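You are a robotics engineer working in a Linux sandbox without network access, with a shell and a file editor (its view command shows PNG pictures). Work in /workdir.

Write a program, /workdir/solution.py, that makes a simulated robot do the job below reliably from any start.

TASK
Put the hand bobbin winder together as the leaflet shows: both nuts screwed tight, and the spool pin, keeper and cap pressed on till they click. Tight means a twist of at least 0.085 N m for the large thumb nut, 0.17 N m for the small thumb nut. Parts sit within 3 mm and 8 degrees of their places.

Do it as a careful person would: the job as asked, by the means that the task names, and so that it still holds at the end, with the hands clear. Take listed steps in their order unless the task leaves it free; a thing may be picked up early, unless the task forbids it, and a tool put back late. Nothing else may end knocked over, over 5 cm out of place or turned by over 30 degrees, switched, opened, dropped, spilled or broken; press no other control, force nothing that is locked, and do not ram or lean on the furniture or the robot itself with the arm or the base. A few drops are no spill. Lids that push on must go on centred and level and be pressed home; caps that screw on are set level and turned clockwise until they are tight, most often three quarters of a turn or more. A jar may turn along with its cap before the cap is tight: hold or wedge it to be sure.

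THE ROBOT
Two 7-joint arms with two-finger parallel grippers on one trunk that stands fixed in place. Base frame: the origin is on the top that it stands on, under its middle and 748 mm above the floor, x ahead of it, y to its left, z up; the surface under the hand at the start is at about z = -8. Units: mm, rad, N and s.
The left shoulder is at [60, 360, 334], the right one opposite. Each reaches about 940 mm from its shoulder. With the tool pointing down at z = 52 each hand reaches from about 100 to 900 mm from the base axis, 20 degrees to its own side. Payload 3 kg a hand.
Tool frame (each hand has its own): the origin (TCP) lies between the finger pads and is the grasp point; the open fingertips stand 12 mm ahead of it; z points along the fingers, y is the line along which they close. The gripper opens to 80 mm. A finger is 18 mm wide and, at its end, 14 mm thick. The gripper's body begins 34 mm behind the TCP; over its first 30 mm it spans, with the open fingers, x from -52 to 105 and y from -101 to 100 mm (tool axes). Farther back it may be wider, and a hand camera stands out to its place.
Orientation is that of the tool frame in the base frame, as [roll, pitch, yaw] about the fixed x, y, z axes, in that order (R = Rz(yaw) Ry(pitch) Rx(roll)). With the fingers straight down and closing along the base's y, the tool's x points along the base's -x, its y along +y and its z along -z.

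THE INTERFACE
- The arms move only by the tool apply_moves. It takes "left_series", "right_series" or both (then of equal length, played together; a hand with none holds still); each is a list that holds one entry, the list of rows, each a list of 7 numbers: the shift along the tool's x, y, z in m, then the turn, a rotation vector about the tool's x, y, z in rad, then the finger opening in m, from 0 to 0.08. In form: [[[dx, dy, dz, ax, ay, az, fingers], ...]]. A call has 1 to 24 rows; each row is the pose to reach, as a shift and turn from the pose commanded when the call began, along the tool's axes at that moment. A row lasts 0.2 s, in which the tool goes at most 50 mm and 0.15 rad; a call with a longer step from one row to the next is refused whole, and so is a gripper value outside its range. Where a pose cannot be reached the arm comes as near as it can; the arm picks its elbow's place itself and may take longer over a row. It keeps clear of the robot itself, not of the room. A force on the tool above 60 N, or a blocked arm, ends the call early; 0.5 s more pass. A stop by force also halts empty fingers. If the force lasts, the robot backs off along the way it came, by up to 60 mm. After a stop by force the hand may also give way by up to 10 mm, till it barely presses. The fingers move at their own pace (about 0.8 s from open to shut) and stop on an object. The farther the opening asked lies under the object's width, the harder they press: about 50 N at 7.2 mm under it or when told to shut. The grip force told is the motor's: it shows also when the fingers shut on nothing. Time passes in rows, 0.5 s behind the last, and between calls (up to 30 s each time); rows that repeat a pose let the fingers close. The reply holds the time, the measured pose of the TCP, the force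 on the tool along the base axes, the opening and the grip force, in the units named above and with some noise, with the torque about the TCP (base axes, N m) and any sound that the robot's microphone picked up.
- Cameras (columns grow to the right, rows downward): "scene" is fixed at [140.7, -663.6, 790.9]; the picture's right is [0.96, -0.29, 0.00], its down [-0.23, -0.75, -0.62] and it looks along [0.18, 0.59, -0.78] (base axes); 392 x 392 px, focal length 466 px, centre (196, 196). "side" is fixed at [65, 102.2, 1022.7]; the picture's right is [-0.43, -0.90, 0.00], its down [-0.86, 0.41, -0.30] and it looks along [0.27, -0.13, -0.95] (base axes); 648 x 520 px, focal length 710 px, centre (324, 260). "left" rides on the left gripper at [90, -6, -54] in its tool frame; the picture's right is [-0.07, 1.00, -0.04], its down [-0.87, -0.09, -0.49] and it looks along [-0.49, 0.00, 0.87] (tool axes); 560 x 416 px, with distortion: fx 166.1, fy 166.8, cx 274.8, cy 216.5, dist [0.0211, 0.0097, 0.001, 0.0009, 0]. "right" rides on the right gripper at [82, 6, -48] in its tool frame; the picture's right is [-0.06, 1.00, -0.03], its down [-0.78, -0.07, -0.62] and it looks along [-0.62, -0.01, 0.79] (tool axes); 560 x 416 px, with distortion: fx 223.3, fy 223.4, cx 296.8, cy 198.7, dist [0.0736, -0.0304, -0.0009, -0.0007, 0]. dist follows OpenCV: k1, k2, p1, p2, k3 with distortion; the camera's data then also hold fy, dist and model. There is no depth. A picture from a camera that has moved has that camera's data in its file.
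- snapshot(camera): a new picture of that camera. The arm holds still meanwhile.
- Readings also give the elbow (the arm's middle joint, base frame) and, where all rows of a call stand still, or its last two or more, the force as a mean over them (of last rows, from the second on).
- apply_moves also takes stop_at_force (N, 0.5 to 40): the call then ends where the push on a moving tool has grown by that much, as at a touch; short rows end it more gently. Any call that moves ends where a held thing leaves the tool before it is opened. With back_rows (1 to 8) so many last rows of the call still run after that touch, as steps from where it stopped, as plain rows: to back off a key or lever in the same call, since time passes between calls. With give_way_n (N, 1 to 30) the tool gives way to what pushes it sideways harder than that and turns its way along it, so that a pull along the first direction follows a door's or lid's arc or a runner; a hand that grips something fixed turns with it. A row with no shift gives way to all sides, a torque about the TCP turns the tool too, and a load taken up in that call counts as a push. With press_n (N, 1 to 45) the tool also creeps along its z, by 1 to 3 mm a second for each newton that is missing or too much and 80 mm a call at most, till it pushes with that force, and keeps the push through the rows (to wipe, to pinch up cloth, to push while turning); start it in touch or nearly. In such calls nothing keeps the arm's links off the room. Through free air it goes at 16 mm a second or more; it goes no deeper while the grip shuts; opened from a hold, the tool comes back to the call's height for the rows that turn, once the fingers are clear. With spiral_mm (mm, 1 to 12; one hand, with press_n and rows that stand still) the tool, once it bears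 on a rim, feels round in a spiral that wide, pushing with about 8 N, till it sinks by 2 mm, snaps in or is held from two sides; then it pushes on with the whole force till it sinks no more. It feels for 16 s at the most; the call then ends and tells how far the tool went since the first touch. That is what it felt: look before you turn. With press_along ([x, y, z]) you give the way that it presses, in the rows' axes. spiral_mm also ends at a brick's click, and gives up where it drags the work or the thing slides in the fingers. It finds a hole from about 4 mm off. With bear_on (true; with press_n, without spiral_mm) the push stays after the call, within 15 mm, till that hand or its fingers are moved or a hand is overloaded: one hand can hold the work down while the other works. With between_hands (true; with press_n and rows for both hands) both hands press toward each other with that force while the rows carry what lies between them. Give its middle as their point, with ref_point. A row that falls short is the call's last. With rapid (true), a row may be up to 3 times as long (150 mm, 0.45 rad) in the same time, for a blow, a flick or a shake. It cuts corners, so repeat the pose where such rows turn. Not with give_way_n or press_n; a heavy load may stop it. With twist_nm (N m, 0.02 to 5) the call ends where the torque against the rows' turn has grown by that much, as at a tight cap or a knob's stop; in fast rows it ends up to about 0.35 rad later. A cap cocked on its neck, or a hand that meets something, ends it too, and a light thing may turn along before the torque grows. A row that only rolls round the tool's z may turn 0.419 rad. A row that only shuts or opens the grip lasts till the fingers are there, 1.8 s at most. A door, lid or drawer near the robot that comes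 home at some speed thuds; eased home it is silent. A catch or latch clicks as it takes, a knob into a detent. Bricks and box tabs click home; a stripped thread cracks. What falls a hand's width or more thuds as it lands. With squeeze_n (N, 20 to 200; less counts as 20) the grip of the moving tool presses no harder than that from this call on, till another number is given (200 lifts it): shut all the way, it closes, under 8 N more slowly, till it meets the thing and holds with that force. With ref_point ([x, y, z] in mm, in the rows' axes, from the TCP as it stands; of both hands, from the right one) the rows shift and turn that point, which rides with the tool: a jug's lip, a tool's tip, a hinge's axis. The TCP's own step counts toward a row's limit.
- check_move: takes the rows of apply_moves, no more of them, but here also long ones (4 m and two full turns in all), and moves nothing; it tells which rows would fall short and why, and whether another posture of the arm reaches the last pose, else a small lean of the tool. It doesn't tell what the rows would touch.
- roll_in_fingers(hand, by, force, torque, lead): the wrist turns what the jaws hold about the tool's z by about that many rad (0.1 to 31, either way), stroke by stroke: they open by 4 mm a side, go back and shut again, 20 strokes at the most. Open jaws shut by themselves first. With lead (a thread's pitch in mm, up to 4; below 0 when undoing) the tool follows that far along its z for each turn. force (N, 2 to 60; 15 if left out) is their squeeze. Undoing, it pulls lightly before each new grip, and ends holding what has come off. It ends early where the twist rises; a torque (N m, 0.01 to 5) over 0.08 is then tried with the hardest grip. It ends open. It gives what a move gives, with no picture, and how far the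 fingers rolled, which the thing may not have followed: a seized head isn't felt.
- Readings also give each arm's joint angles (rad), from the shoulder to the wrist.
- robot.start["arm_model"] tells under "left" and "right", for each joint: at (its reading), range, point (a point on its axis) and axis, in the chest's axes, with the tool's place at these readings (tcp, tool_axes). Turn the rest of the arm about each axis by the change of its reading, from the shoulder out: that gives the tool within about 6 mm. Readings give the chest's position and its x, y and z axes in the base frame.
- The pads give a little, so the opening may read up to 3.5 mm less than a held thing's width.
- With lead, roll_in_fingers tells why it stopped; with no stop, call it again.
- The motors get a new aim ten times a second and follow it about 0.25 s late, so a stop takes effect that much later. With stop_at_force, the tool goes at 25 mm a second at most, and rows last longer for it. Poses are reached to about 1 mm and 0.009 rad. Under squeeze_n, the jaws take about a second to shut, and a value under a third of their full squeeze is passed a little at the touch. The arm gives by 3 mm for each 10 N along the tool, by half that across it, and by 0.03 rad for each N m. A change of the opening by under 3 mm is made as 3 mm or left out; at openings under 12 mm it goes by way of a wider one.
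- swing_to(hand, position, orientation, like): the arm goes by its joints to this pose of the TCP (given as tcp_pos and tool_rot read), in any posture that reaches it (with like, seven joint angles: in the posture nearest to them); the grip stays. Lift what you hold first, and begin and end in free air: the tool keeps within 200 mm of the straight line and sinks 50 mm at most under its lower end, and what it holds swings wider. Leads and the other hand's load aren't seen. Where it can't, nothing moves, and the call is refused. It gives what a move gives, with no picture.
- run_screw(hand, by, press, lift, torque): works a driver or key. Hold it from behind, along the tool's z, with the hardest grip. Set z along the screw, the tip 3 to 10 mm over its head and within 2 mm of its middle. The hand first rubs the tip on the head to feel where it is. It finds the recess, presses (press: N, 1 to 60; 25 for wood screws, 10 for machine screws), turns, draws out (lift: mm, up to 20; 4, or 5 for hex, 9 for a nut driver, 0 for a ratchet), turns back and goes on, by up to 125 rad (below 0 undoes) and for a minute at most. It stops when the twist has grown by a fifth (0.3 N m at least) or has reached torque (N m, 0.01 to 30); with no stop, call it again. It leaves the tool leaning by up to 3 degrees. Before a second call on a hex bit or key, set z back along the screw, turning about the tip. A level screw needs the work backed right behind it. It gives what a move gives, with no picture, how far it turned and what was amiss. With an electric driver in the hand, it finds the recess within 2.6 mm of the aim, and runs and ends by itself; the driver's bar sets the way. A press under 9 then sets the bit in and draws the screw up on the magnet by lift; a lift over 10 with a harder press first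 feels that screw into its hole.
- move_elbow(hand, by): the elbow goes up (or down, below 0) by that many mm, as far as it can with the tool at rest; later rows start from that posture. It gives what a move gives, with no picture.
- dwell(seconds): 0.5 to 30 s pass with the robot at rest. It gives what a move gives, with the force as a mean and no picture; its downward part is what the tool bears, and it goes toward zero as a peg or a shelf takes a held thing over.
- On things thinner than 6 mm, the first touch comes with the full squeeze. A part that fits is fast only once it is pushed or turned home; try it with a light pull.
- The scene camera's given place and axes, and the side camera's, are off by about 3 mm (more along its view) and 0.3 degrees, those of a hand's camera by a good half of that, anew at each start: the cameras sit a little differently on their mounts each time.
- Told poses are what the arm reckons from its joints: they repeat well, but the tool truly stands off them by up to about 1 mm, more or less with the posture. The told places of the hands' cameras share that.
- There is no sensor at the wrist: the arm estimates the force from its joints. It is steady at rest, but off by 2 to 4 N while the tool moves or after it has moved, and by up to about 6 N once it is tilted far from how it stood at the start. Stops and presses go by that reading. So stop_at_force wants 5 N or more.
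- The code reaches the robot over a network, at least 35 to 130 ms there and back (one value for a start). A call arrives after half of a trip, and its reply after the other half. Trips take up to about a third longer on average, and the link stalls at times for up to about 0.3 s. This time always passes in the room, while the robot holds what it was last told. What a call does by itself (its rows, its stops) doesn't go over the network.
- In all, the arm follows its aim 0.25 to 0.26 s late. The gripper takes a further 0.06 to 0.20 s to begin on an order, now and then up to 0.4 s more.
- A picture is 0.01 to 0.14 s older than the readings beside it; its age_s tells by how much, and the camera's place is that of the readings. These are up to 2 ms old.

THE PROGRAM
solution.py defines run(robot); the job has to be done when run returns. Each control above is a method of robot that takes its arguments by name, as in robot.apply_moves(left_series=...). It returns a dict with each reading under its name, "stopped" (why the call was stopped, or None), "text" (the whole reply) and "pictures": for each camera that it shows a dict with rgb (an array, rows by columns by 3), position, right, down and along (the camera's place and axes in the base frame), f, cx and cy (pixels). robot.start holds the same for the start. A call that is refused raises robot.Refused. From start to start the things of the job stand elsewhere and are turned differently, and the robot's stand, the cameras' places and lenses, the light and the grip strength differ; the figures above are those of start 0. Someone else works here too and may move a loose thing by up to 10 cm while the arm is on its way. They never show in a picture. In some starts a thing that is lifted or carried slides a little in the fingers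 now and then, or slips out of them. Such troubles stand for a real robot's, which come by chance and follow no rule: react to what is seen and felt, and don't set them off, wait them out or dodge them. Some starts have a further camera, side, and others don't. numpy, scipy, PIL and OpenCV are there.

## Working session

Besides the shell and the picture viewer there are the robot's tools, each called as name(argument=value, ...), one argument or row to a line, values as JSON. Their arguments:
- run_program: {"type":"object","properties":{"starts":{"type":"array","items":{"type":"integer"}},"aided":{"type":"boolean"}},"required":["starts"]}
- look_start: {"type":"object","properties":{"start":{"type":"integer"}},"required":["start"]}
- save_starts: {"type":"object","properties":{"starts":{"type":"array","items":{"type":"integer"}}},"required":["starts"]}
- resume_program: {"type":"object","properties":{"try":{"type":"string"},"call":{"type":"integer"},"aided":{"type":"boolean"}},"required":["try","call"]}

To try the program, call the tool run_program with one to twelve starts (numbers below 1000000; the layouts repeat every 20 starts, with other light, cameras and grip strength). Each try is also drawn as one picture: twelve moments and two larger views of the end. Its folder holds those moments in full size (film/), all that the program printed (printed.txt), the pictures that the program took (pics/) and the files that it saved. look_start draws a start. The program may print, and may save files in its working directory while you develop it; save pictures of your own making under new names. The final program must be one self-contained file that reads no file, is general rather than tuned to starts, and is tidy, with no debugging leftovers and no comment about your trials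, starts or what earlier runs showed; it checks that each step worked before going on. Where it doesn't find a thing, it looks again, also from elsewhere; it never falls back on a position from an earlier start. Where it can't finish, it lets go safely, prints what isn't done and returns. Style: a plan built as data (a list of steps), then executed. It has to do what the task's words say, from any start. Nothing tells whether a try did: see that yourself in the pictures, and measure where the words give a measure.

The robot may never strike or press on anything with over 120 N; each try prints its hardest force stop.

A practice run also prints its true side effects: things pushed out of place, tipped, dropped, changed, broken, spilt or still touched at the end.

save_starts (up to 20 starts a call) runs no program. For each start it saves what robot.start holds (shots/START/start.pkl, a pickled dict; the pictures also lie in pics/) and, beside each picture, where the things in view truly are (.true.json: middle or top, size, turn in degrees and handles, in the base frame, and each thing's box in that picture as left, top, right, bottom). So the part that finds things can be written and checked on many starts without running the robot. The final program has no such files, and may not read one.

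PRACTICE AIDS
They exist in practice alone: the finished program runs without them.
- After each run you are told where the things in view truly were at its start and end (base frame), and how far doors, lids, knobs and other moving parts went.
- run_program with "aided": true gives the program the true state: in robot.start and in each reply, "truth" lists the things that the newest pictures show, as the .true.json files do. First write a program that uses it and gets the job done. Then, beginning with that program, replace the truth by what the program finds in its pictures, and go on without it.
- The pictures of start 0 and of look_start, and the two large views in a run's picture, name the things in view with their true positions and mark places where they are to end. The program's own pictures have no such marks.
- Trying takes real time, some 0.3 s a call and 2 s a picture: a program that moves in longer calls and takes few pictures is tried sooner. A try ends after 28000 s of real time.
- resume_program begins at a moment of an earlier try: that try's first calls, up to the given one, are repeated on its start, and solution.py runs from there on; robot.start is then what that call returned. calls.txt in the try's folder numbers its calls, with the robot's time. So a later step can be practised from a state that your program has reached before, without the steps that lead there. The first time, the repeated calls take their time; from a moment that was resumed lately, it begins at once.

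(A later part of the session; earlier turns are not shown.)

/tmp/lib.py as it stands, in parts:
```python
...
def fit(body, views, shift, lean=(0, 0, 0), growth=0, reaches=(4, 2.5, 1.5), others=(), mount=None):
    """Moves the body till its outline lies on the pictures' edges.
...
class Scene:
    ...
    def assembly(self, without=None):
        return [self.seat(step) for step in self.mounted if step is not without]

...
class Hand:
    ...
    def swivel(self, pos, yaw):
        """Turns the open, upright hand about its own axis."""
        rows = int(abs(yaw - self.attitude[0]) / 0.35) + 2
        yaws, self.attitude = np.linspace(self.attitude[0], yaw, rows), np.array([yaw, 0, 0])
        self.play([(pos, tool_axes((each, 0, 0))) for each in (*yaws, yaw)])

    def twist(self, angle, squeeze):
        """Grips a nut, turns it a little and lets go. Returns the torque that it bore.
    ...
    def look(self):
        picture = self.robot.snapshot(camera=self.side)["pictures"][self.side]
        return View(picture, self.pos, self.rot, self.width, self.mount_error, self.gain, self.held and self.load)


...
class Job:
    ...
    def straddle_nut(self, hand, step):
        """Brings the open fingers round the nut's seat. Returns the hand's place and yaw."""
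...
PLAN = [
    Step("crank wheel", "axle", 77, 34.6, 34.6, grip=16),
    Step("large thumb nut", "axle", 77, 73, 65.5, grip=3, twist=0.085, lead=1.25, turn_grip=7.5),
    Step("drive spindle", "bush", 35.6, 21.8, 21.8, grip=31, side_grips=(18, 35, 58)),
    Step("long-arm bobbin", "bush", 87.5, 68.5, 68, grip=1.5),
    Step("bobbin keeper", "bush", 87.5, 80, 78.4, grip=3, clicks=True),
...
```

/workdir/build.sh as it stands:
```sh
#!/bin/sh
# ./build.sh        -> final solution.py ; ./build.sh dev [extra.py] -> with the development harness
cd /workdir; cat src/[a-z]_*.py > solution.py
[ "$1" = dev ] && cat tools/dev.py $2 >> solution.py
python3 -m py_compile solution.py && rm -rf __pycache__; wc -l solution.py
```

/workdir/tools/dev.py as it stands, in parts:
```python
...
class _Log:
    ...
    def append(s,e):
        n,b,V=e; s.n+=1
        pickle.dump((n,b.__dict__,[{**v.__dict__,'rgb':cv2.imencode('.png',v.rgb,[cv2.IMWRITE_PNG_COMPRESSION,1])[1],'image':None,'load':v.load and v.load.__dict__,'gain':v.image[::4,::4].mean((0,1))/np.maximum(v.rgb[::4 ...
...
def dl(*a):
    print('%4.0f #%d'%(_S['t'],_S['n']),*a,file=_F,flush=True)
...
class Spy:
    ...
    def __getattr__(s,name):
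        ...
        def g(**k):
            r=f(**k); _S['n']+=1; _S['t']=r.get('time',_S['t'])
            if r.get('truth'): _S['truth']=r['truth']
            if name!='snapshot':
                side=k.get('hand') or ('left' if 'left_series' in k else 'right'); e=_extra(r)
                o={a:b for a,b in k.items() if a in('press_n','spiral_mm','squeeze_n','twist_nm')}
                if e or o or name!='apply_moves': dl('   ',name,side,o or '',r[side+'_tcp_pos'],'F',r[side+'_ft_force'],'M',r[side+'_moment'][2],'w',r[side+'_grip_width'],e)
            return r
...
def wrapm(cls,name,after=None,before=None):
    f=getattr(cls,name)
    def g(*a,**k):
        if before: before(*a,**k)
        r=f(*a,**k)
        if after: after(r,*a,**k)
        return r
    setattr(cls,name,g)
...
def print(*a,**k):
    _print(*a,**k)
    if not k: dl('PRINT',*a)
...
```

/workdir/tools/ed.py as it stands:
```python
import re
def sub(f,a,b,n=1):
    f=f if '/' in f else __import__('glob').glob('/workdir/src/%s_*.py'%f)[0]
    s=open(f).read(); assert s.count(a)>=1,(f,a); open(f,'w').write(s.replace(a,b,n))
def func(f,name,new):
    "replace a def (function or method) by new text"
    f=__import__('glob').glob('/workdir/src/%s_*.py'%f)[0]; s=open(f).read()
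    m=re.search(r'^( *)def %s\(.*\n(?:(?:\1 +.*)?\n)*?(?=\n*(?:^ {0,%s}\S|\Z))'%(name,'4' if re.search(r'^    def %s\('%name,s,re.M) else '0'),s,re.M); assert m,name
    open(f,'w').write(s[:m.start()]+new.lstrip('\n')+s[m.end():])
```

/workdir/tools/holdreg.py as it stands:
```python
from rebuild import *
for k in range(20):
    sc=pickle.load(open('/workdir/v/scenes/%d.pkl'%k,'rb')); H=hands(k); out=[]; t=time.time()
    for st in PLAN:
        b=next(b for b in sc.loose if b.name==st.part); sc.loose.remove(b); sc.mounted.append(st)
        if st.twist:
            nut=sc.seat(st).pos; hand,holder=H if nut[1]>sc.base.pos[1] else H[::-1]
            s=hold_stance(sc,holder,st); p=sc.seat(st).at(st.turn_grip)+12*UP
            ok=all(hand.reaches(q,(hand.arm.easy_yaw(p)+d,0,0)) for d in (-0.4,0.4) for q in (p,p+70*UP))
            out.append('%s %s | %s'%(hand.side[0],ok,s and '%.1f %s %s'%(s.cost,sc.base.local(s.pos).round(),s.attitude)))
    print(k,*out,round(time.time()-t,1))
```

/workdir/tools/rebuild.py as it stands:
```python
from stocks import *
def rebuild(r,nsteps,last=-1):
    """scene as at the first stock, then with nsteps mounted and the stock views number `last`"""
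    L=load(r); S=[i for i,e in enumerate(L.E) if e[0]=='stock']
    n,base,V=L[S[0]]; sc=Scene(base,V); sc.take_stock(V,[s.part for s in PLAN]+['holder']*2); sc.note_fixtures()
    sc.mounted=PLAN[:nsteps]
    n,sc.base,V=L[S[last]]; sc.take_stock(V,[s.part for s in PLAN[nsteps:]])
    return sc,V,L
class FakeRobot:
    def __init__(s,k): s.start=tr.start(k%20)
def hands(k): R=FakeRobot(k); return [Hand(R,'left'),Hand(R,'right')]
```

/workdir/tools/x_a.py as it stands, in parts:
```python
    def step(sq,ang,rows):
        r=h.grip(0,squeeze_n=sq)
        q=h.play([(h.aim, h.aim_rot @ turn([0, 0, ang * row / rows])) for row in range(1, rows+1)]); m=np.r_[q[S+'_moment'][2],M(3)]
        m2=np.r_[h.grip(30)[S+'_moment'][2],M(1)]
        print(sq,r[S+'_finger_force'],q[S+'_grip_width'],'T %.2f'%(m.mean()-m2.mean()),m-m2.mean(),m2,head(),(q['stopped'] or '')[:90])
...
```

```bash
cd /workdir && cat >> tools/dev.py <<'E'
def _tw(r,h,*a):
    T={t['name']:t['yaw'] for t in _S['truth']}; n='small thumb nut' if a[0]>0.07 else 'large thumb nut'
    dl('  TWIST %.2f'%r,a[1],((T[n]-T['winder base'])%360,T['winder base']) if n in T and 'winder base' in T else '')
wrapm(Hand,'twist',_tw)
wrapm(Job,'tighten',lambda r,*a:dl('  TIGHT',r))
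E
sed -i "s/if a in('press_n','spiral_mm','squeeze_n','twist_nm')/if a in('press_n','spiral_mm','squeeze_n','twist_nm') and b!=45 or a=='press_n'/" tools/dev.py
cat > tools/x_nine.py <<'E'
del PLAN[9:]
def _after(r,j,h,st):
    h.look(); _tw(9,h,0.6*st.twist,0)
wrapm(Job,'tighten',_after)
E
./build.sh dev tools/x_nine.py
```

```text
1769 solution.py
```

run_program(
  starts=[137,120,121,135,74,77,132,123],
  aided=true,
)

```text
start 137: the program ran to its end; ended at 1078 s after 536 calls; force stops 0; side effects: none; picture: runs/045_start137/film.png
truly, at the start (base frame, mm): crank wheel middle [391.0, -175.0, 18.0], turned 102.0 degrees; drive spindle middle [497.0, 75.0, 32.0], turned 160.0 degrees; long-arm bobbin middle [475.0, 340.0, 5.0], turned -87.0 degrees; tension disc middle [373.0, 293.0, 14.0], turned -80.0 degrees; tension disc middle [379.0, 360.0, 14.0], turned -84.0 degrees; tension spring middle [464.0, 437.0, 8.0], turned -65.0 degrees; large spool middle [452.0, 119.0, 30.0], turned -67.0 degrees; large thumb nut middle [400.0, -338.0, 7.0], turned 144.0 degrees; bobbin keeper middle [238.0, -236.0, 7.0], turned -75.0 degrees; small thumb nut middle [237.0, -293.0, 7.0], turned -49.0 degrees; spool pin middle [344.0, 449.0, 8.0], turned 127.0 degrees; spool cap middle [310.0, -205.0, 8.0], turned 91.0 degrees; bobbin winder leaflet middle [622.0, 3.0, 123.0], turned -95.0 degrees; project board middle [352.0, 46.0, 4.0], turned -95.0 degrees; winder base middle [319.0, 48.0, 37.0], turned -95.0 degrees
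truly, at the end (base frame, mm): crank wheel middle [310.0, 2.0, 51.0], turned -44.0 degrees; drive spindle middle [293.0, 66.0, 53.0], turned 103.0 degrees; long-arm bobbin middle [293.0, 66.0, 69.0], turned -117.0 degrees; tension disc middle [297.0, 131.0, 41.0], turned -127.0 degrees; tension disc middle [297.0, 132.0, 36.0], turned -75.0 degrees; tension spring middle [297.0, 132.0, 51.0], turned -124.0 degrees; large spool middle [452.0, 119.0, 30.0], turned -67.0 degrees; large thumb nut middle [309.0, 2.0, 70.0], turned 149.0 degrees; bobbin keeper middle [293.0, 66.0, 82.0], turned -46.0 degrees; small thumb nut middle [297.0, 131.0, 65.0], turned -58.0 degrees; spool pin middle [344.0, 449.0, 9.0], turned 127.0 degrees; spool cap middle [310.0, -205.0, 8.0], turned 91.0 degrees; laundry tub middle [474.0, -873.0, 25.0], turned -91.0 degrees
The winder is put together.
confirmed 9 real 1326 cpu 45 mem 257

start 120: the program ran to its end; ended at 1211 s after 588 calls; force stops 0; side effects: none; picture: runs/045_start120/film.png
truly, at the start (base frame, mm): crank wheel middle [407.0, -228.0, 18.0], turned -138.0 degrees; drive spindle middle [514.0, 28.0, 32.0], turned 117.0 degrees; long-arm bobbin middle [312.0, 328.0, 6.0], turned -178.0 degrees; tension disc middle [390.0, 201.0, 14.0], turned -95.0 degrees; tension disc middle [398.0, 266.0, 14.0], turned -110.0 degrees; tension spring middle [372.0, -394.0, 8.0], turned 97.0 degrees; large spool middle [463.0, 53.0, 30.0], turned -29.0 degrees; large thumb nut middle [297.0, -402.0, 8.0], turned 39.0 degrees; bobbin keeper middle [320.0, 147.0, 8.0], turned 4.0 degrees; small thumb nut middle [305.0, -222.0, 8.0], turned -100.0 degrees; spool pin middle [541.0, 230.0, 7.0], turned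 -74.0 degrees; spool cap middle [442.0, -392.0, 9.0], turned 42.0 degrees; bobbin winder leaflet middle [636.0, -60.0, 124.0], turned -97.0 degrees; project board middle [363.0, -39.0, 5.0], turned -96.0 degrees; winder base middle [331.0, -35.0, 37.0], turned -96.0 degrees
truly, at the end (base frame, mm): crank wheel middle [328.0, -80.0, 51.0], turned -34.0 degrees; drive spindle middle [308.0, -20.0, 52.0], turned 74.0 degrees; long-arm bobbin middle [308.0, -20.0, 68.0], turned 178.0 degrees; tension disc middle [307.0, 44.0, 36.0], turned -98.0 degrees; tension disc middle [307.0, 44.0, 40.0], turned -135.0 degrees; tension spring middle [308.0, 43.0, 50.0], turned 162.0 degrees; large spool middle [463.0, 53.0, 30.0], turned -29.0 degrees; large thumb nut middle [328.0, -80.0, 68.0], turned -107.0 degrees; bobbin keeper middle [308.0, -20.0, 81.0], turned 9.0 degrees; small thumb nut middle [307.0, 44.0, 64.0], turned -144.0 degrees; spool pin middle [540.0, 229.0, 7.0], turned -74.0 degrees; spool cap middle [442.0, -392.0, 9.0], turned 42.0 degrees
The winder is put together.
confirmed 9 real 1487 cpu 49 mem 258

start 121: the program ran to its end; ended at 1246 s after 624 calls; force stops 0; side effects: none; picture: runs/045_start121/film.png
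truly, at the start (base frame, mm): crank wheel middle [388.0, -160.0, 22.0], turned -123.0 degrees; drive spindle middle [441.0, -33.0, 36.0], turned 71.0 degrees; long-arm bobbin middle [290.0, -308.0, 10.0], turned -60.0 degrees; tension disc middle [308.0, 297.0, 19.0], turned 102.0 degrees; tension disc middle [306.0, 362.0, 19.0], turned -69.0 degrees; tension spring middle [430.0, 345.0, 13.0], turned 110.0 degrees; large spool middle [427.0, 208.0, 34.0], turned 139.0 degrees; large thumb nut middle [306.0, -142.0, 12.0], turned -10.0 degrees; bobbin keeper middle [496.0, -318.0, 3.0], turned 2.0 degrees; small thumb nut middle [416.0, 403.0, 12.0], turned -81.0 degrees; spool pin middle [331.0, 468.0, 13.0], turned 82.0 degrees; spool cap middle [346.0, -308.0, 13.0], turned -11.0 degrees; bobbin winder leaflet middle [580.0, 117.0, 128.0], turned -88.0 degrees
truly, at the end (base frame, mm): crank wheel middle [291.0, 9.0, 55.0], turned 32.0 degrees; drive spindle middle [262.0, 65.0, 56.0], turned 163.0 degrees; long-arm bobbin middle [262.0, 65.0, 72.0], turned -10.0 degrees; tension disc middle [251.0, 128.0, 44.0], turned 21.0 degrees; tension disc middle [252.0, 128.0, 40.0], turned 94.0 degrees; tension spring middle [252.0, 128.0, 54.0], turned 13.0 degrees; large spool middle [428.0, 208.0, 34.0], turned 139.0 degrees; large thumb nut middle [291.0, 9.0, 72.0], turned -16.0 degrees; bobbin keeper middle [262.0, 65.0, 85.0], turned 90.0 degrees; small thumb nut middle [251.0, 128.0, 68.0], turned -55.0 degrees; spool pin middle [329.0, 469.0, 13.0], turned 112.0 degrees; spool cap middle [346.0, -308.0, 13.0], turned -11.0 degrees; laundry tub middle [555.0, -840.0, 33.0], turned -84.0 degrees
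The winder is put together.
confirmed 9 real 1498 cpu 52 mem 257

start 135: the program ran to its end; ended at 1123 s after 585 calls; force stops 0; side effects: none; picture: runs/045_start135/film.png
truly, at the start (base frame, mm): crank wheel middle [392.0, -269.0, 19.0], turned -161.0 degrees; drive spindle middle [445.0, -103.0, 32.0], turned 2.0 degrees; long-arm bobbin middle [249.0, -319.0, 6.0], turned -135.0 degrees; tension disc middle [349.0, 196.0, 15.0], turned -105.0 degrees; tension disc middle [355.0, 262.0, 15.0], turned 94.0 degrees; tension spring middle [297.0, -388.0, 9.0], turned 91.0 degrees; large spool middle [458.0, 26.0, 30.0], turned 22.0 degrees; large thumb nut middle [236.0, -387.0, 8.0], turned -128.0 degrees; bobbin keeper middle [343.0, 308.0, 8.0], turned -173.0 degrees; small thumb nut middle [526.0, 177.0, -1.0], turned 175.0 degrees; spool pin middle [425.0, 241.0, 13.0], turned 34.0 degrees; spool cap middle [427.0, -409.0, 9.0], turned -16.0 degrees; bobbin winder leaflet middle [599.0, -73.0, 125.0], turned -95.0 degrees
truly, at the end (base frame, mm): crank wheel middle [292.0, -91.0, 52.0], turned 180.0 degrees; drive spindle middle [270.0, -31.0, 53.0], turned 83.0 degrees; long-arm bobbin middle [271.0, -30.0, 69.0], turned -76.0 degrees; tension disc middle [268.0, 34.0, 37.0], turned -64.0 degrees; tension disc middle [268.0, 34.0, 41.0], turned 159.0 degrees; tension spring middle [267.0, 35.0, 51.0], turned 83.0 degrees; large spool middle [458.0, 26.0, 30.0], turned 22.0 degrees; large thumb nut middle [292.0, -91.0, 70.0], turned -110.0 degrees; bobbin keeper middle [270.0, -31.0, 82.0], turned 178.0 degrees; small thumb nut middle [268.0, 34.0, 65.0], turned 85.0 degrees; spool pin middle [427.0, 238.0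, 14.0], turned -16.0 degrees; spool cap middle [427.0, -409.0, 9.0], turned -16.0 degrees
The winder is put together.
confirmed 9 real 1354 cpu 48 mem 259

start 74: the program ran to its end; ended at 1192 s after 584 calls; force stops 0; side effects: none; picture: runs/045_start74/film.png
truly, at the start (base frame, mm): crank wheel middle [424.0, -263.0, 24.0], turned 18.0 degrees; drive spindle middle [466.0, -30.0, 38.0], turned -174.0 degrees; long-arm bobbin middle [370.0, -472.0, 11.0], turned 11.0 degrees; tension disc middle [341.0, 179.0, 20.0], turned -73.0 degrees; tension disc middle [335.0, 246.0, 20.0], turned -87.0 degrees; tension spring middle [241.0, 226.0, 14.0], turned 27.0 degrees; large spool middle [487.0, 35.0, 36.0], turned -49.0 degrees; large thumb nut middle [310.0, -293.0, 13.0], turned -28.0 degrees; bobbin keeper middle [490.0, -415.0, 13.0], turned 5.0 degrees; small thumb nut middle [250.0, 285.0, 13.0], turned 173.0 degrees; spool pin middle [567.0, 349.0, 9.0], turned 84.0 degrees; spool cap middle [340.0, -393.0, 14.0], turned 49.0 degrees; bobbin winder leaflet middle [636.0, -57.0, 129.0], turned -85.0 degrees; project board middle [363.0, -71.0, 10.0], turned -85.0 degrees; winder base middle [329.0, -74.0, 43.0], turned -85.0 degrees
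truly, at the end (base frame, mm): crank wheel middle [336.0, -122.0, 58.0], turned -177.0 degrees; drive spindle middle [303.0, -65.0, 59.0], turned -143.0 degrees; long-arm bobbin middle [303.0, -65.0, 76.0], turned 104.0 degrees; tension disc middle [290.0, -1.0, 42.0], turned -24.0 degrees; tension disc middle [290.0, 0.0, 47.0], turned 15.0 degrees; tension spring middle [289.0, 0.0, 57.0], turned -46.0 degrees; large spool middle [487.0, 35.0, 36.0], turned -49.0 degrees; large thumb nut middle [337.0, -122.0, 76.0], turned -13.0 degrees; bobbin keeper middle [303.0, -65.0, 89.0], turned 74.0 degrees; small thumb nut middle [289.0, 0.0, 71.0], turned -143.0 degrees; spool pin middle [567.0, 349.0, 9.0], turned 84.0 degrees; spool cap middle [340.0, -393.0, 14.0], turned 49.0 degrees; door lever middle [701.0, 843.0, 277.0], turned to -0.0 degrees (shut 0.0, open 40.0)
truly, parts that move: door lever turns from 0 (shut) to 40 (open) degrees: -0 at the start, -0 to -0 on the way, -0 at the end
The winder is put together.
confirmed 9 real 1463 cpu 49 mem 259

start 77: the program ran to its end; ended at 1070 s after 549 calls; force stops 0; side effects: none; picture: runs/045_start77/film.png
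truly, at the start (base frame, mm): crank wheel middle [391.0, -175.0, 18.0], turned 102.0 degrees; drive spindle middle [497.0, 75.0, 32.0], turned 160.0 degrees; long-arm bobbin middle [475.0, 340.0, 5.0], turned -87.0 degrees; tension disc middle [373.0, 293.0, 14.0], turned -80.0 degrees; tension disc middle [379.0, 360.0, 14.0], turned -84.0 degrees; tension spring middle [464.0, 437.0, 8.0], turned -65.0 degrees; large spool middle [452.0, 119.0, 30.0], turned -67.0 degrees; large thumb nut middle [400.0, -338.0, 7.0], turned 144.0 degrees; bobbin keeper middle [238.0, -236.0, 7.0], turned -75.0 degrees; small thumb nut middle [237.0, -293.0, 7.0], turned -49.0 degrees; spool pin middle [344.0, 447.0, 8.0], turned 128.0 degrees; spool cap middle [310.0, -205.0, 8.0], turned 91.0 degrees; bobbin winder leaflet middle [622.0, 3.0, 123.0], turned -95.0 degrees; project board middle [352.0, 46.0, 4.0], turned -95.0 degrees; winder base middle [319.0, 48.0, 37.0], turned -95.0 degrees
truly, at the end (base frame, mm): crank wheel middle [319.0, 2.0, 51.0], turned 143.0 degrees; drive spindle middle [296.0, 63.0, 53.0], turned 108.0 degrees; long-arm bobbin middle [296.0, 64.0, 69.0], turned -112.0 degrees; tension disc middle [292.0, 129.0, 41.0], turned -123.0 degrees; tension disc middle [292.0, 128.0, 36.0], turned -3.0 degrees; tension spring middle [292.0, 129.0, 51.0], turned -120.0 degrees; large spool middle [452.0, 119.0, 30.0], turned -67.0 degrees; large thumb nut middle [319.0, 2.0, 70.0], turned 98.0 degrees; bobbin keeper middle [296.0, 63.0, 82.0], turned -41.0 degrees; small thumb nut middle [292.0, 129.0, 65.0], turned -70.0 degrees; spool pin middle [344.0, 447.0, 8.0], turned 128.0 degrees; spool cap middle [310.0, -205.0, 8.0], turned 91.0 degrees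; laundry tub middle [474.0, -873.0, 25.0], turned -91.0 degrees
The winder is put together.
confirmed 9 real 1248 cpu 46 mem 259

start 132: the program ran to its end; ended at 1029 s after 524 calls; force stops 0; side effects: none; picture: runs/045_start132/film.png
truly, at the start (base frame, mm): crank wheel middle [421.0, -139.0, 25.0], turned 30.0 degrees; drive spindle middle [425.0, 4.0, 39.0], turned -76.0 degrees; long-arm bobbin middle [314.0, 409.0, 13.0], turned -33.0 degrees; tension disc middle [304.0, 300.0, 21.0], turned 108.0 degrees; tension disc middle [299.0, 366.0, 21.0], turned 79.0 degrees; tension spring middle [238.0, 203.0, 15.0], turned -115.0 degrees; large spool middle [447.0, 96.0, 37.0], turned 58.0 degrees; large thumb nut middle [344.0, -294.0, 14.0], turned -42.0 degrees; bobbin keeper middle [477.0, -242.0, 14.0], turned 54.0 degrees; small thumb nut middle [409.0, -249.0, 14.0], turned 120.0 degrees; spool pin middle [448.0, 310.0, 14.0], turned -58.0 degrees; spool cap middle [318.0, -153.0, 15.0], turned 54.0 degrees; bobbin winder leaflet middle [598.0, 74.0, 130.0], turned -85.0 degrees; project board middle [324.0, 51.0, 12.0], turned -85.0 degrees
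truly, at the end (base frame, mm): crank wheel middle [298.0, 1.0, 59.0], turned 107.0 degrees; drive spindle middle [267.0, 58.0, 60.0], turned -102.0 degrees; long-arm bobbin middle [267.0, 58.0, 77.0], turned -145.0 degrees; tension disc middle [252.0, 122.0, 43.0], turned -71.0 degrees; tension disc middle [253.0, 121.0, 48.0], turned -136.0 degrees; tension spring middle [253.0, 122.0, 58.0], turned -165.0 degrees; large spool middle [447.0, 96.0, 37.0], turned 58.0 degrees; large thumb nut middle [299.0, 1.0, 77.0], turned -39.0 degrees; bobbin keeper middle [267.0, 58.0, 90.0], turned 101.0 degrees; small thumb nut middle [253.0, 122.0, 72.0], turned 5.0 degrees; spool pin middle [448.0, 309.0, 14.0], turned -58.0 degrees; spool cap middle [318.0, -153.0, 15.0], turned 54.0 degrees; laundry tub middle [597.0, -834.0, 34.0], turned -81.0 degrees
The winder is put together.
confirmed 9 real 1177 cpu 50 mem 259

start 123: the program ran to its end; ended at 1115 s after 526 calls; force stops 0; side effects: none; picture: runs/045_start123/film.png
truly, at the start (base frame, mm): crank wheel middle [396.0, -235.0, 28.0], turned -110.0 degrees; drive spindle middle [400.0, 64.0, 42.0], turned -28.0 degrees; long-arm bobbin middle [293.0, 361.0, 15.0], turned 29.0 degrees; tension disc middle [333.0, 253.0, 24.0], turned -84.0 degrees; tension disc middle [333.0, 321.0, 24.0], turned -83.0 degrees; tension spring middle [278.0, 192.0, 17.0], turned 71.0 degrees; large spool middle [470.0, 1.0, 40.0], turned -23.0 degrees; large thumb nut middle [502.0, -258.0, 7.0], turned 18.0 degrees; bobbin keeper middle [497.0, -304.0, 7.0], turned 105.0 degrees; small thumb nut middle [286.0, -172.0, 16.0], turned 51.0 degrees; spool pin middle [472.0, 370.0, 16.0], turned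 -173.0 degrees; spool cap middle [342.0, -365.0, 18.0], turned -14.0 degrees; bobbin winder leaflet middle [605.0, -1.0, 133.0], turned -91.0 degrees; project board middle [330.0, 2.0, 14.0], turned -91.0 degrees; winder base middle [296.0, 3.0, 47.0], turned -91.0 degrees
truly, at the end (base frame, mm): crank wheel middle [300.0, -46.0, 61.0], turned -67.0 degrees; drive spindle middle [272.0, 14.0, 63.0], turned -8.0 degrees; long-arm bobbin middle [272.0, 14.0, 80.0], turned 29.0 degrees; tension disc middle [263.0, 80.0, 51.0], turned -29.0 degrees; tension disc middle [264.0, 80.0, 46.0], turned 90.0 degrees; tension spring middle [264.0, 80.0, 61.0], turned 22.0 degrees; large spool middle [471.0, 1.0, 40.0], turned -23.0 degrees; large thumb nut middle [299.0, -46.0, 80.0], turned -21.0 degrees; bobbin keeper middle [272.0, 14.0, 93.0], turned -155.0 degrees; small thumb nut middle [264.0, 80.0, 75.0], turned 18.0 degrees; spool pin middle [470.0, 381.0, 16.0], turned 107.0 degrees; spool cap middle [342.0, -365.0, 18.0], turned -14.0 degrees; laundry tub middle [520.0, -905.0, 38.0], turned -87.0 degrees
The winder is put together.
confirmed 9 real 1320 cpu 48 mem 257
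```

```bash
cd /workdir; cat > tools/tw.sh <<'E'
#!/bin/sh
python3 - "$@" <<'P'
import re,glob,sys
for f in sorted(glob.glob('/workdir/runs/%s*/dev.txt'%sys.argv[1])):
    cur='';tot=0;n=0
    for l in list(open(f))+['STEP']:
        if 'STEP' in l:
            if cur: print(f.split('start')[1][:-8],cur)
            cur='';tot=0
        m=re.search(r'rolled: ([\d.]+) \| strokes: (\d+)',l)
        if m: tot+=float(m[1]); rose='rose' in l
        m=re.search(r'TWIST (\S+) (\d+) (?:\((\d+).0, (-?\d+).0\))?',l)
        if m:
            if tot: cur+='%.1f%s '%(tot,'R'*rose); tot=0
            cur+=' %s%s%s'%(m[1].replace('0.','.').replace('9.00','end'),'!'*(m[2]=='200'),'@%s'%m[3] if m[3] else '')
        m=re.search(r'tighten base .* w \[.* (\S+) *\] q (\S+)',l)
        if m and (abs(float(m[1]))>1 or float(m[2])<0.65): cur+='(w%s q%s)'%(m[1],m[2])
        if 'TIGHT' in l: cur+=' '+l.split()[-1]
        if 'limit at' in l: cur+=' F'+re.search(r'limit at (\d+)',l)[1]
        if 'PRINT' in l and 'together' not in l: cur+=' ['+l.split('PRINT')[1].strip()+']'
P
E
chmod +x tools/tw.sh; tools/tw.sh 045
```

```text
120 39.8R  .10@0 .06@357 .11@354 .12@350 .40@350 .59@350 True end@350
120 38.3R  .14@328 .20@322 .20@317 .26@315 .16@315 .22@315 .31@313 True end@313 [confirmed 9 real 1487 cpu 49 mem 258]
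121 37.9R  .10@77 .06@74 .16@72 .18@72 True end@72
121 36.3R  .18@54 .15@50 .12@50 -.04@50 .24@46 .07@43 .16@42 .09@42 .24@42 .25@40 .19@39 .17@39 .09@39 .12@39 .36!@34 .33!@33 True end@33 [confirmed 9 real 1498 cpu 52 mem 257]
123 38.3R  .04@78 .00@76 .09@74 -.05@71 .29@69(w1.96 q0.68) .91@70 True end@70
123 34.5R  .16@118 .33@113 .36@108 True end@108 [confirmed 9 real 1320 cpu 48 mem 257]
132 31.1R  .62@46 .56@46 True end@46
132 33.8R  .18@101 .28@95 .40@90 True end@90 [confirmed 9 real 1177 cpu 50 mem 259]
135 38.3R  .11@350 .06@347 .13@345 .32@345 True end@345
135 31.3R  .08@206 .15@200 .23@194 .25@189 .20@187 .19@187 .30@187 .12@184 .40@180 True end@180 [confirmed 9 real 1354 cpu 48 mem 259]
137 31.5R  .09@258 .12@255 .07@253 .16@250 .31@250 True end@250
137 37.5R  .11@67 .16@61 .23@56 .25@50 .34@46(w-2.6 q0.80) .30@43 True end@43 [confirmed 9 real 1326 cpu 45 mem 257]
74 43.9R  .08@79 .13@76 .10@73 .46@71 True end@71
74 42.2R  .09@325 .18@320 .15@315 .33@311 .24@307 .25@304 .23@304 .12@304 .10@304 .25@303 .22@303 .10@303 .24@303 .26@302 True end@302 [confirmed 9 real 1463 cpu 49 mem 259]
77 32.3R  .08@202 .15@199 .08@196 .11@194 .67@192 True end@192
77 37.5R  .19@48 .21@42 .25@37 .31@32 .19@28 .36@24 True end@24 [confirmed 9 real 1248 cpu 46 mem 259]
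```

```bash
cd /workdir && python3 - <<'E'
import sys; sys.path.insert(0,'/workdir/tools')
from ed import *
func('g','tighten','''
    def tighten(self, hand, step):
        """Turns the seated nut on, notch by notch, till it has twice borne its twist with some to spare.

        The notches go round the knurl, since the pads bite only here and there. Tells whether the
        nut got tight; it gives up when the base turns along.
        """
        pos, yaw = self.straddle_nut(hand, step)
        base, angle, torques = self.scene.base, 0.6 * step.twist, [0.0]
        for notch, squeeze in enumerate(self.NOTCH_SQUEEZES):
            hand.swivel(pos, yaw + self.KNURL / 2 - notch * angle % self.KNURL)
            torques = sorted([*torques, hand.twist(angle, squeeze)])
            if torques[-2] > step.twist + 0.1 * (1 - notch / len(self.NOTCH_SQUEEZES)):
                return True
            base, share = fit(base, [hand.look()], (8, 8, 0.5), (0, 0, 0.1), reaches=(16, 9, 5, 2.5, 1.5),
                              others=self.scene.assembly())
            if share < 0.4 or abs(base.rot[:, 0] @ self.scene.base.rot[:, 1]) > 0.06:
                break
        return False
''')
E
cat > tools/x_hold.py <<'E'
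_tg=Job.tighten
def _tg2(j,h,st):
    if st.part not in _S.setdefault('forced',[]):
        _S['forced'].append(st.part); j.straddle_nut(h,st); return False
    return _tg(j,h,st)
Job.tighten=_tg2
E
./build.sh dev "tools/x_nine.py tools/x_hold.py"
```

```text
1775 solution.py
```

run_program(
  starts=[141,146,150,155,144,149,153,158],
  aided=true,
)

```text
start 141: the program ran to its end; ended at 1266 s after 633 calls; force stops 0; side effects: none; picture: runs/046_start141/film.png
truly, at the start (base frame, mm): crank wheel middle [388.0, -160.0, 22.0], turned -123.0 degrees; drive spindle middle [441.0, -33.0, 36.0], turned 71.0 degrees; long-arm bobbin middle [290.0, -308.0, 10.0], turned -60.0 degrees; tension disc middle [308.0, 297.0, 19.0], turned 102.0 degrees; tension disc middle [306.0, 362.0, 19.0], turned -69.0 degrees; tension spring middle [430.0, 345.0, 13.0], turned 110.0 degrees; large spool middle [427.0, 208.0, 34.0], turned 139.0 degrees; large thumb nut middle [306.0, -142.0, 12.0], turned -10.0 degrees; bobbin keeper middle [496.0, -318.0, 3.0], turned 2.0 degrees; small thumb nut middle [416.0, 403.0, 12.0], turned -81.0 degrees; spool pin middle [332.0, 469.0, 13.0], turned 82.0 degrees; spool cap middle [346.0, -308.0, 13.0], turned -11.0 degrees; bobbin winder leaflet middle [580.0, 117.0, 128.0], turned -88.0 degrees
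truly, at the end (base frame, mm): crank wheel middle [292.0, 9.0, 55.0], turned -66.0 degrees; drive spindle middle [262.0, 65.0, 56.0], turned 160.0 degrees; long-arm bobbin middle [262.0, 65.0, 72.0], turned -10.0 degrees; tension disc middle [251.0, 127.0, 40.0], turned -97.0 degrees; tension disc middle [252.0, 127.0, 44.0], turned -163.0 degrees; large spool middle [428.0, 208.0, 34.0], turned 139.0 degrees; large thumb nut middle [292.0, 9.0, 72.0], turned -16.0 degrees; bobbin keeper middle [262.0, 65.0, 85.0], turned -57.0 degrees; small thumb nut middle [251.0, 128.0, 68.0], turned -70.0 degrees; spool pin middle [331.0, 470.0, 13.0], turned 110.0 degrees; spool cap middle [432.0, -278.0, 13.0], turned -13.0 degrees; laundry tub middle [555.0, -840.0, 33.0], turned -84.0 degrees
The winder is put together.
confirmed 9 real 1884 cpu 52 mem 258

start 146: the program ran to its end; ended at 1299 s after 650 calls; force stops 0; side effects: none; picture: runs/046_start146/film.png
truly, at the start (base frame, mm): crank wheel middle [454.0, -252.0, 24.0], turned -55.0 degrees; drive spindle middle [494.0, 57.0, 37.0], turned 119.0 degrees; long-arm bobbin middle [451.0, -396.0, 11.0], turned 31.0 degrees; tension disc middle [350.0, 210.0, 20.0], turned -93.0 degrees; tension disc middle [343.0, 276.0, 20.0], turned 77.0 degrees; tension spring middle [477.0, -323.0, 14.0], turned -148.0 degrees; large spool middle [443.0, 35.0, 35.0], turned 171.0 degrees; large thumb nut middle [498.0, -406.0, 13.0], turned -148.0 degrees; bobbin keeper middle [277.0, 304.0, 13.0], turned -153.0 degrees; small thumb nut middle [491.0, 228.0, 13.0], turned 37.0 degrees; spool pin middle [454.0, 348.0, 18.0], turned 66.0 degrees; spool cap middle [320.0, -345.0, 14.0],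 turned -33.0 degrees; bobbin winder leaflet middle [636.0, 6.0, 129.0], turned -84.0 degrees; project board middle [375.0, -35.0, 10.0], turned -84.0 degrees; winder base middle [342.0, -39.0, 43.0], turned -84.0 degrees
truly, at the end (base frame, mm): crank wheel middle [353.0, -84.0, 57.0], turned -44.0 degrees; drive spindle middle [319.0, -29.0, 58.0], turned 74.0 degrees; long-arm bobbin middle [319.0, -29.0, 75.0], turned 111.0 degrees; tension disc middle [304.0, 33.0, 46.0], turned -73.0 degrees; tension disc middle [304.0, 34.0, 42.0], turned 179.0 degrees; tension spring middle [304.0, 35.0, 56.0], turned -94.0 degrees; large spool middle [445.0, 36.0, 35.0], turned 171.0 degrees; large thumb nut middle [353.0, -85.0, 75.0], turned -65.0 degrees; bobbin keeper middle [319.0, -29.0, 88.0], turned -160.0 degrees; small thumb nut middle [304.0, 34.0, 70.0], turned 26.0 degrees; spool pin middle [459.0, 349.0, 18.0], turned 26.0 degrees; spool cap middle [322.0, -344.0, 14.0], turned -33.0 degrees
truly, parts that move: door lever turns from 0 (shut) to 40 (open) degrees: -0 at the start, -0 to -0 on the way, -0 at the end
The winder is put together.
confirmed 9 real 1815 cpu 49 mem 257

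start 150: the program ran to its end; ended at 1338 s after 671 calls; force stops 0; side effects: none; picture: runs/046_start150/film.png
truly, at the start (base frame, mm): crank wheel middle [428.0, -258.0, 18.0], turned -70.0 degrees; drive spindle middle [502.0, 132.0, 32.0], turned 60.0 degrees; long-arm bobbin middle [307.0, 242.0, 5.0], turned -109.0 degrees; tension disc middle [368.0, 196.0, 14.0], turned -75.0 degrees; tension disc middle [363.0, 262.0, 14.0], turned -92.0 degrees; tension spring middle [512.0, 225.0, 8.0], turned -18.0 degrees; large spool middle [467.0, 14.0, 30.0], turned 50.0 degrees; large thumb nut middle [535.0, -255.0, 7.0], turned -171.0 degrees; bobbin keeper middle [327.0, -261.0, 7.0], turned -94.0 degrees; small thumb nut middle [482.0, -383.0, 7.0], turned 10.0 degrees; spool pin middle [414.0, 368.0, 9.0], turned 97.0 degrees; spool cap middle [547.0, -390.0, 8.0], turned -91.0 degrees; bobbin winder leaflet middle [662.0, -28.0, 123.0], turned -85.0 degrees; project board middle [388.0, -50.0, 4.0], turned -85.0 degrees; winder base middle [355.0, -53.0, 37.0], turned -85.0 degrees
truly, at the end (base frame, mm): crank wheel middle [363.0, -100.0, 51.0], turned -121.0 degrees; drive spindle middle [331.0, -43.0, 52.0], turned 31.0 degrees; long-arm bobbin middle [331.0, -43.0, 69.0], turned -58.0 degrees; tension disc middle [318.0, 21.0, 36.0], turned -54.0 degrees; tension disc middle [318.0, 21.0, 40.0], turned -24.0 degrees; tension spring middle [318.0, 20.0, 50.0], turned 3.0 degrees; large spool middle [468.0, 15.0, 30.0], turned 50.0 degrees; large thumb nut middle [363.0, -100.0, 69.0], turned 65.0 degrees; bobbin keeper middle [331.0, -43.0, 82.0], turned -14.0 degrees; small thumb nut middle [317.0, 21.0, 65.0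], turned -91.0 degrees; spool pin middle [413.0, 368.0, 9.0], turned 125.0 degrees; spool cap middle [548.0, -390.0, 8.0], turned -91.0 degrees; door lever middle [733.0, 862.0, 271.0], turned to -0.0 degrees (shut 0.0, open 40.0)
truly, parts that move: door lever turns from 0 (shut) to 40 (open) degrees: -0 at the start, -0 to -0 on the way, -0 at the end
tension spring: it slipped out of the fingers
The winder is put together.
confirmed 9 real 1877 cpu 54 mem 258

start 155: the program ran to its end; ended at 1388 s after 769 calls; force stops 0; side effects: none; picture: runs/046_start155/film.png
truly, at the start (base frame, mm): crank wheel middle [392.0, -269.0, 19.0], turned -161.0 degrees; drive spindle middle [445.0, -103.0, 32.0], turned 2.0 degrees; long-arm bobbin middle [249.0, -319.0, 6.0], turned -135.0 degrees; tension disc middle [349.0, 196.0, 15.0], turned -105.0 degrees; tension disc middle [355.0, 262.0, 15.0], turned 94.0 degrees; tension spring middle [297.0, -388.0, 9.0], turned 91.0 degrees; large spool middle [458.0, 26.0, 30.0], turned 22.0 degrees; large thumb nut middle [236.0, -387.0, 8.0], turned -128.0 degrees; bobbin keeper middle [343.0, 308.0, 8.0], turned -173.0 degrees; small thumb nut middle [526.0, 177.0, -1.0], turned 175.0 degrees; spool pin middle [426.0, 241.0, 13.0], turned 34.0 degrees; spool cap middle [427.0, -409.0, 9.0], turned -16.0 degrees; bobbin winder leaflet middle [599.0, -73.0, 125.0], turned -95.0 degrees; project board middle [326.0, -47.0, 6.0], turned -95.0 degrees; winder base middle [293.0, -44.0, 38.0], turned -95.0 degrees
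truly, at the end (base frame, mm): crank wheel middle [293.0, -90.0, 52.0], turned 173.0 degrees; drive spindle middle [271.0, -29.0, 53.0], turned 84.0 degrees; long-arm bobbin middle [271.0, -29.0, 69.0], turned -76.0 degrees; tension disc middle [269.0, 34.0, 37.0], turned -78.0 degrees; tension disc middle [269.0, 35.0, 41.0], turned 159.0 degrees; tension spring middle [270.0, 34.0, 51.0], turned 85.0 degrees; large spool middle [459.0, 26.0, 30.0], turned 22.0 degrees; large thumb nut middle [293.0, -90.0, 70.0], turned -110.0 degrees; bobbin keeper middle [271.0, -29.0, 82.0], turned 180.0 degrees; small thumb nut middle [269.0, 35.0, 65.0], turned 111.0 degrees; spool pin middle [428.0, 239.0, 14.0], turned -16.0 degrees; spool cap middle [428.0, -408.0, 9.0], turned -16.0 degrees
large thumb nut: it did not get tight
The winder is put together.
confirmed 9 real 2055 cpu 61 mem 259

start 144: the program ran to its end; ended at 1223 s after 596 calls; force stops 0; side effects: none; picture: runs/046_start144/film.png
truly, at the start (base frame, mm): crank wheel middle [492.0, -90.0, 28.0], turned -133.0 degrees; drive spindle middle [478.0, 149.0, 42.0], turned 17.0 degrees; long-arm bobbin middle [302.0, -272.0, 15.0], turned 26.0 degrees; tension disc middle [394.0, 303.0, 24.0], turned -98.0 degrees; tension disc middle [396.0, 372.0, 24.0], turned -91.0 degrees; tension spring middle [525.0, -300.0, 17.0], turned 72.0 degrees; large spool middle [512.0, 78.0, 40.0], turned 179.0 degrees; large thumb nut middle [313.0, -149.0, 16.0], turned -14.0 degrees; bobbin keeper middle [449.0, 437.0, 17.0], turned 13.0 degrees; small thumb nut middle [411.0, 416.0, 16.0], turned 30.0 degrees; spool pin middle [327.0, 337.0, 22.0], turned 148.0 degrees; spool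 cap middle [527.0, -199.0, 18.0], turned -155.0 degrees; bobbin winder leaflet middle [664.0, 43.0, 132.0], turned -91.0 degrees; project board middle [389.0, 49.0, 14.0], turned -91.0 degrees; winder base middle [355.0, 50.0, 48.0], turned -91.0 degrees
truly, at the end (base frame, mm): crank wheel middle [356.0, 2.0, 62.0], turned 120.0 degrees; drive spindle middle [330.0, 63.0, 64.0], turned 19.0 degrees; long-arm bobbin middle [329.0, 63.0, 81.0], turned 70.0 degrees; tension disc middle [323.0, 130.0, 46.0], turned -106.0 degrees; tension disc middle [323.0, 130.0, 51.0], turned -112.0 degrees; tension spring middle [323.0, 131.0, 61.0], turned 126.0 degrees; large spool middle [513.0, 78.0, 40.0], turned 179.0 degrees; large thumb nut middle [357.0, 2.0, 81.0], turned 164.0 degrees; bobbin keeper middle [330.0, 63.0, 94.0], turned -56.0 degrees; small thumb nut middle [323.0, 130.0, 76.0], turned -130.0 degrees; spool pin middle [329.0, 340.0, 22.0], turned 99.0 degrees; spool cap middle [527.0, -198.0, 18.0], turned -155.0 degrees; laundry tub middle [569.0, -860.0, 34.0], turned -87.0 degrees
The winder is put together.
confirmed 9 real 1696 cpu 48 mem 257

start 149: the program ran to its end; ended at 1185 s after 584 calls; force stops 0; side effects: none; picture: runs/046_start149/film.png
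truly, at the start (base frame, mm): crank wheel middle [462.0, -222.0, 21.0], turned -121.0 degrees; drive spindle middle [319.0, 61.0, 35.0], turned 25.0 degrees; long-arm bobbin middle [505.0, -318.0, 8.0], turned -136.0 degrees; tension disc middle [318.0, 168.0, 17.0], turned -65.0 degrees; tension disc middle [312.0, 235.0, 17.0], turned -100.0 degrees; tension spring middle [460.0, -402.0, 11.0], turned 27.0 degrees; large spool middle [471.0, 84.0, 33.0], turned -130.0 degrees; large thumb nut middle [373.0, -417.0, 10.0], turned -98.0 degrees; bobbin keeper middle [396.0, 223.0, 10.0], turned 91.0 degrees; small thumb nut middle [278.0, 208.0, 10.0], turned 150.0 degrees; spool pin middle [240.0, 260.0, 15.0], turned 43.0 degrees; spool cap middle [505.0, -396.0, 11.0], turned 135.0 degrees; bobbin winder leaflet middle [616.0, -56.0, 126.0], turned -84.0 degrees; project board middle [342.0, -83.0, 7.0], turned -84.0 degrees; winder base middle [309.0, -86.0, 40.0], turned -84.0 degrees
truly, at the end (base frame, mm): crank wheel middle [318.0, -134.0, 55.0], turned 100.0 degrees; drive spindle middle [284.0, -77.0, 56.0], turned 42.0 degrees; long-arm bobbin middle [284.0, -77.0, 73.0], turned -66.0 degrees; tension disc middle [269.0, -13.0, 39.0], turned 15.0 degrees; tension disc middle [269.0, -13.0, 44.0], turned -27.0 degrees; tension spring middle [268.0, -13.0, 54.0], turned 91.0 degrees; large spool middle [472.0, 84.0, 33.0], turned -130.0 degrees; large thumb nut middle [318.0, -134.0, 73.0], turned -71.0 degrees; bobbin keeper middle [284.0, -77.0, 86.0], turned 86.0 degrees; small thumb nut middle [269.0, -13.0, 68.0], turned -119.0 degrees; spool pin middle [243.0, 257.0, 15.0], turned -6.0 degrees; spool cap middle [506.0, -396.0, 11.0], turned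 135.0 degrees
truly, parts that move: door lever turns from 0 (shut) to 40 (open) degrees: -0 at the start, -0 to -0 on the way, -0 at the end
The winder is put together.
confirmed 9 real 1702 cpu 49 mem 258

start 153: the program ran to its end; ended at 1635 s after 884 calls; force stops 0; side effects: none; picture: runs/046_start153/film.png
truly, at the start (base frame, mm): crank wheel middle [487.0, -124.0, 22.0], turned 0.0 degrees; drive spindle middle [443.0, 152.0, 36.0], turned -2.0 degrees; long-arm bobbin middle [480.0, 369.0, 10.0], turned -72.0 degrees; tension disc middle [380.0, 318.0, 19.0], turned -84.0 degrees; tension disc middle [377.0, 384.0, 19.0], turned -84.0 degrees; tension spring middle [456.0, 453.0, 12.0], turned 100.0 degrees; large spool middle [500.0, 184.0, 34.0], turned -43.0 degrees; large thumb nut middle [316.0, -298.0, 11.0], turned 24.0 degrees; bobbin keeper middle [414.0, -283.0, 12.0], turned -9.0 degrees; small thumb nut middle [493.0, -314.0, 11.0], turned 162.0 degrees; spool pin middle [425.0, 433.0, 17.0], turned -22.0 degrees; spool cap middle [500.0, -272.0, 13.0], turned -68.0 degrees; bobbin winder leaflet middle [666.0, 76.0, 128.0], turned -88.0 degrees; project board middle [391.0, 69.0, 9.0], turned -87.0 degrees; winder base middle [358.0, 68.0, 42.0], turned -87.0 degrees
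truly, at the end (base frame, mm): crank wheel middle [363.0, 20.0, 56.0], turned -110.0 degrees; drive spindle middle [333.0, 78.0, 57.0], turned 83.0 degrees; long-arm bobbin middle [333.0, 78.0, 74.0], turned -74.0 degrees; tension disc middle [322.0, 143.0, 45.0], turned -139.0 degrees; tension disc middle [322.0, 143.0, 41.0], turned -60.0 degrees; tension spring middle [315.0, 153.0, 55.0], turned -72.0 degrees; large spool middle [500.0, 184.0, 34.0], turned -43.0 degrees; large thumb nut middle [364.0, 20.0, 74.0], turned -88.0 degrees; bobbin keeper middle [333.0, 78.0, 87.0], turned 38.0 degrees; small thumb nut middle [322.0, 143.0, 70.0], turned -109.0 degrees; spool pin middle [424.0, 430.0, 17.0], turned -71.0 degrees; spool cap middle [501.0, -272.0, 13.0], turned -68.0 degrees; laundry tub middle [631.0, -826.0, 28.0], turned -83.0 degrees
tension spring: it lay on its side and has to be stood up first
tension spring: it lay on its side and has to be stood up first
tension spring: it does not go down on its post
The winder is put together.
confirmed 9 real 2398 cpu 77 mem 267

start 158: the program ran to its end; ended at 1225 s after 599 calls; force stops 0; side effects: none; picture: runs/046_start158/film.png
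truly, at the start (base frame, mm): crank wheel middle [437.0, -196.0, 24.0], turned -84.0 degrees; drive spindle middle [498.0, -18.0, 38.0], turned -97.0 degrees; long-arm bobbin middle [440.0, 280.0, 11.0], turned -16.0 degrees; tension disc middle [394.0, 281.0, 20.0], turned 105.0 degrees; tension disc middle [397.0, 350.0, 20.0], turned 98.0 degrees; tension spring middle [418.0, 382.0, 14.0], turned -127.0 degrees; large spool middle [505.0, 153.0, 36.0], turned 69.0 degrees; large thumb nut middle [341.0, -367.0, 13.0], turned 92.0 degrees; bobbin keeper middle [542.0, -259.0, 3.0], turned 53.0 degrees; small thumb nut middle [458.0, -316.0, 13.0], turned -90.0 degrees; spool pin middle [480.0, 426.0, 12.0], turned -75.0 degrees; spool cap middle [311.0, -290.0, 14.0], turned 134.0 degrees; bobbin winder leaflet middle [657.0, 10.0, 128.0], turned -93.0 degrees; project board middle [382.0, 22.0, 10.0], turned -93.0 degrees; winder base middle [347.0, 24.0, 44.0], turned -93.0 degrees
truly, at the end (base frame, mm): crank wheel middle [349.0, -24.0, 59.0], turned 52.0 degrees; drive spindle middle [324.0, 40.0, 60.0], turned -131.0 degrees; long-arm bobbin middle [324.0, 40.0, 78.0], turned -67.0 degrees; tension disc middle [319.0, 107.0, 43.0], turned 73.0 degrees; tension disc middle [320.0, 107.0, 48.0], turned 88.0 degrees; tension spring middle [319.0, 108.0, 58.0], turned -119.0 degrees; large spool middle [506.0, 153.0, 36.0], turned 69.0 degrees; large thumb nut middle [349.0, -24.0, 78.0], turned -146.0 degrees; bobbin keeper middle [324.0, 40.0, 91.0], turned 155.0 degrees; small thumb nut middle [319.0, 107.0, 73.0], turned -11.0 degrees; spool pin middle [492.0, 428.0, 12.0], turned 5.0 degrees; spool cap middle [312.0, -290.0, 14.0], turned 134.0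 degrees; laundry tub middle [540.0, -891.0, 32.0], turned -89.0 degrees
The winder is put together.
confirmed 9 real 1783 cpu 51 mem 258
```

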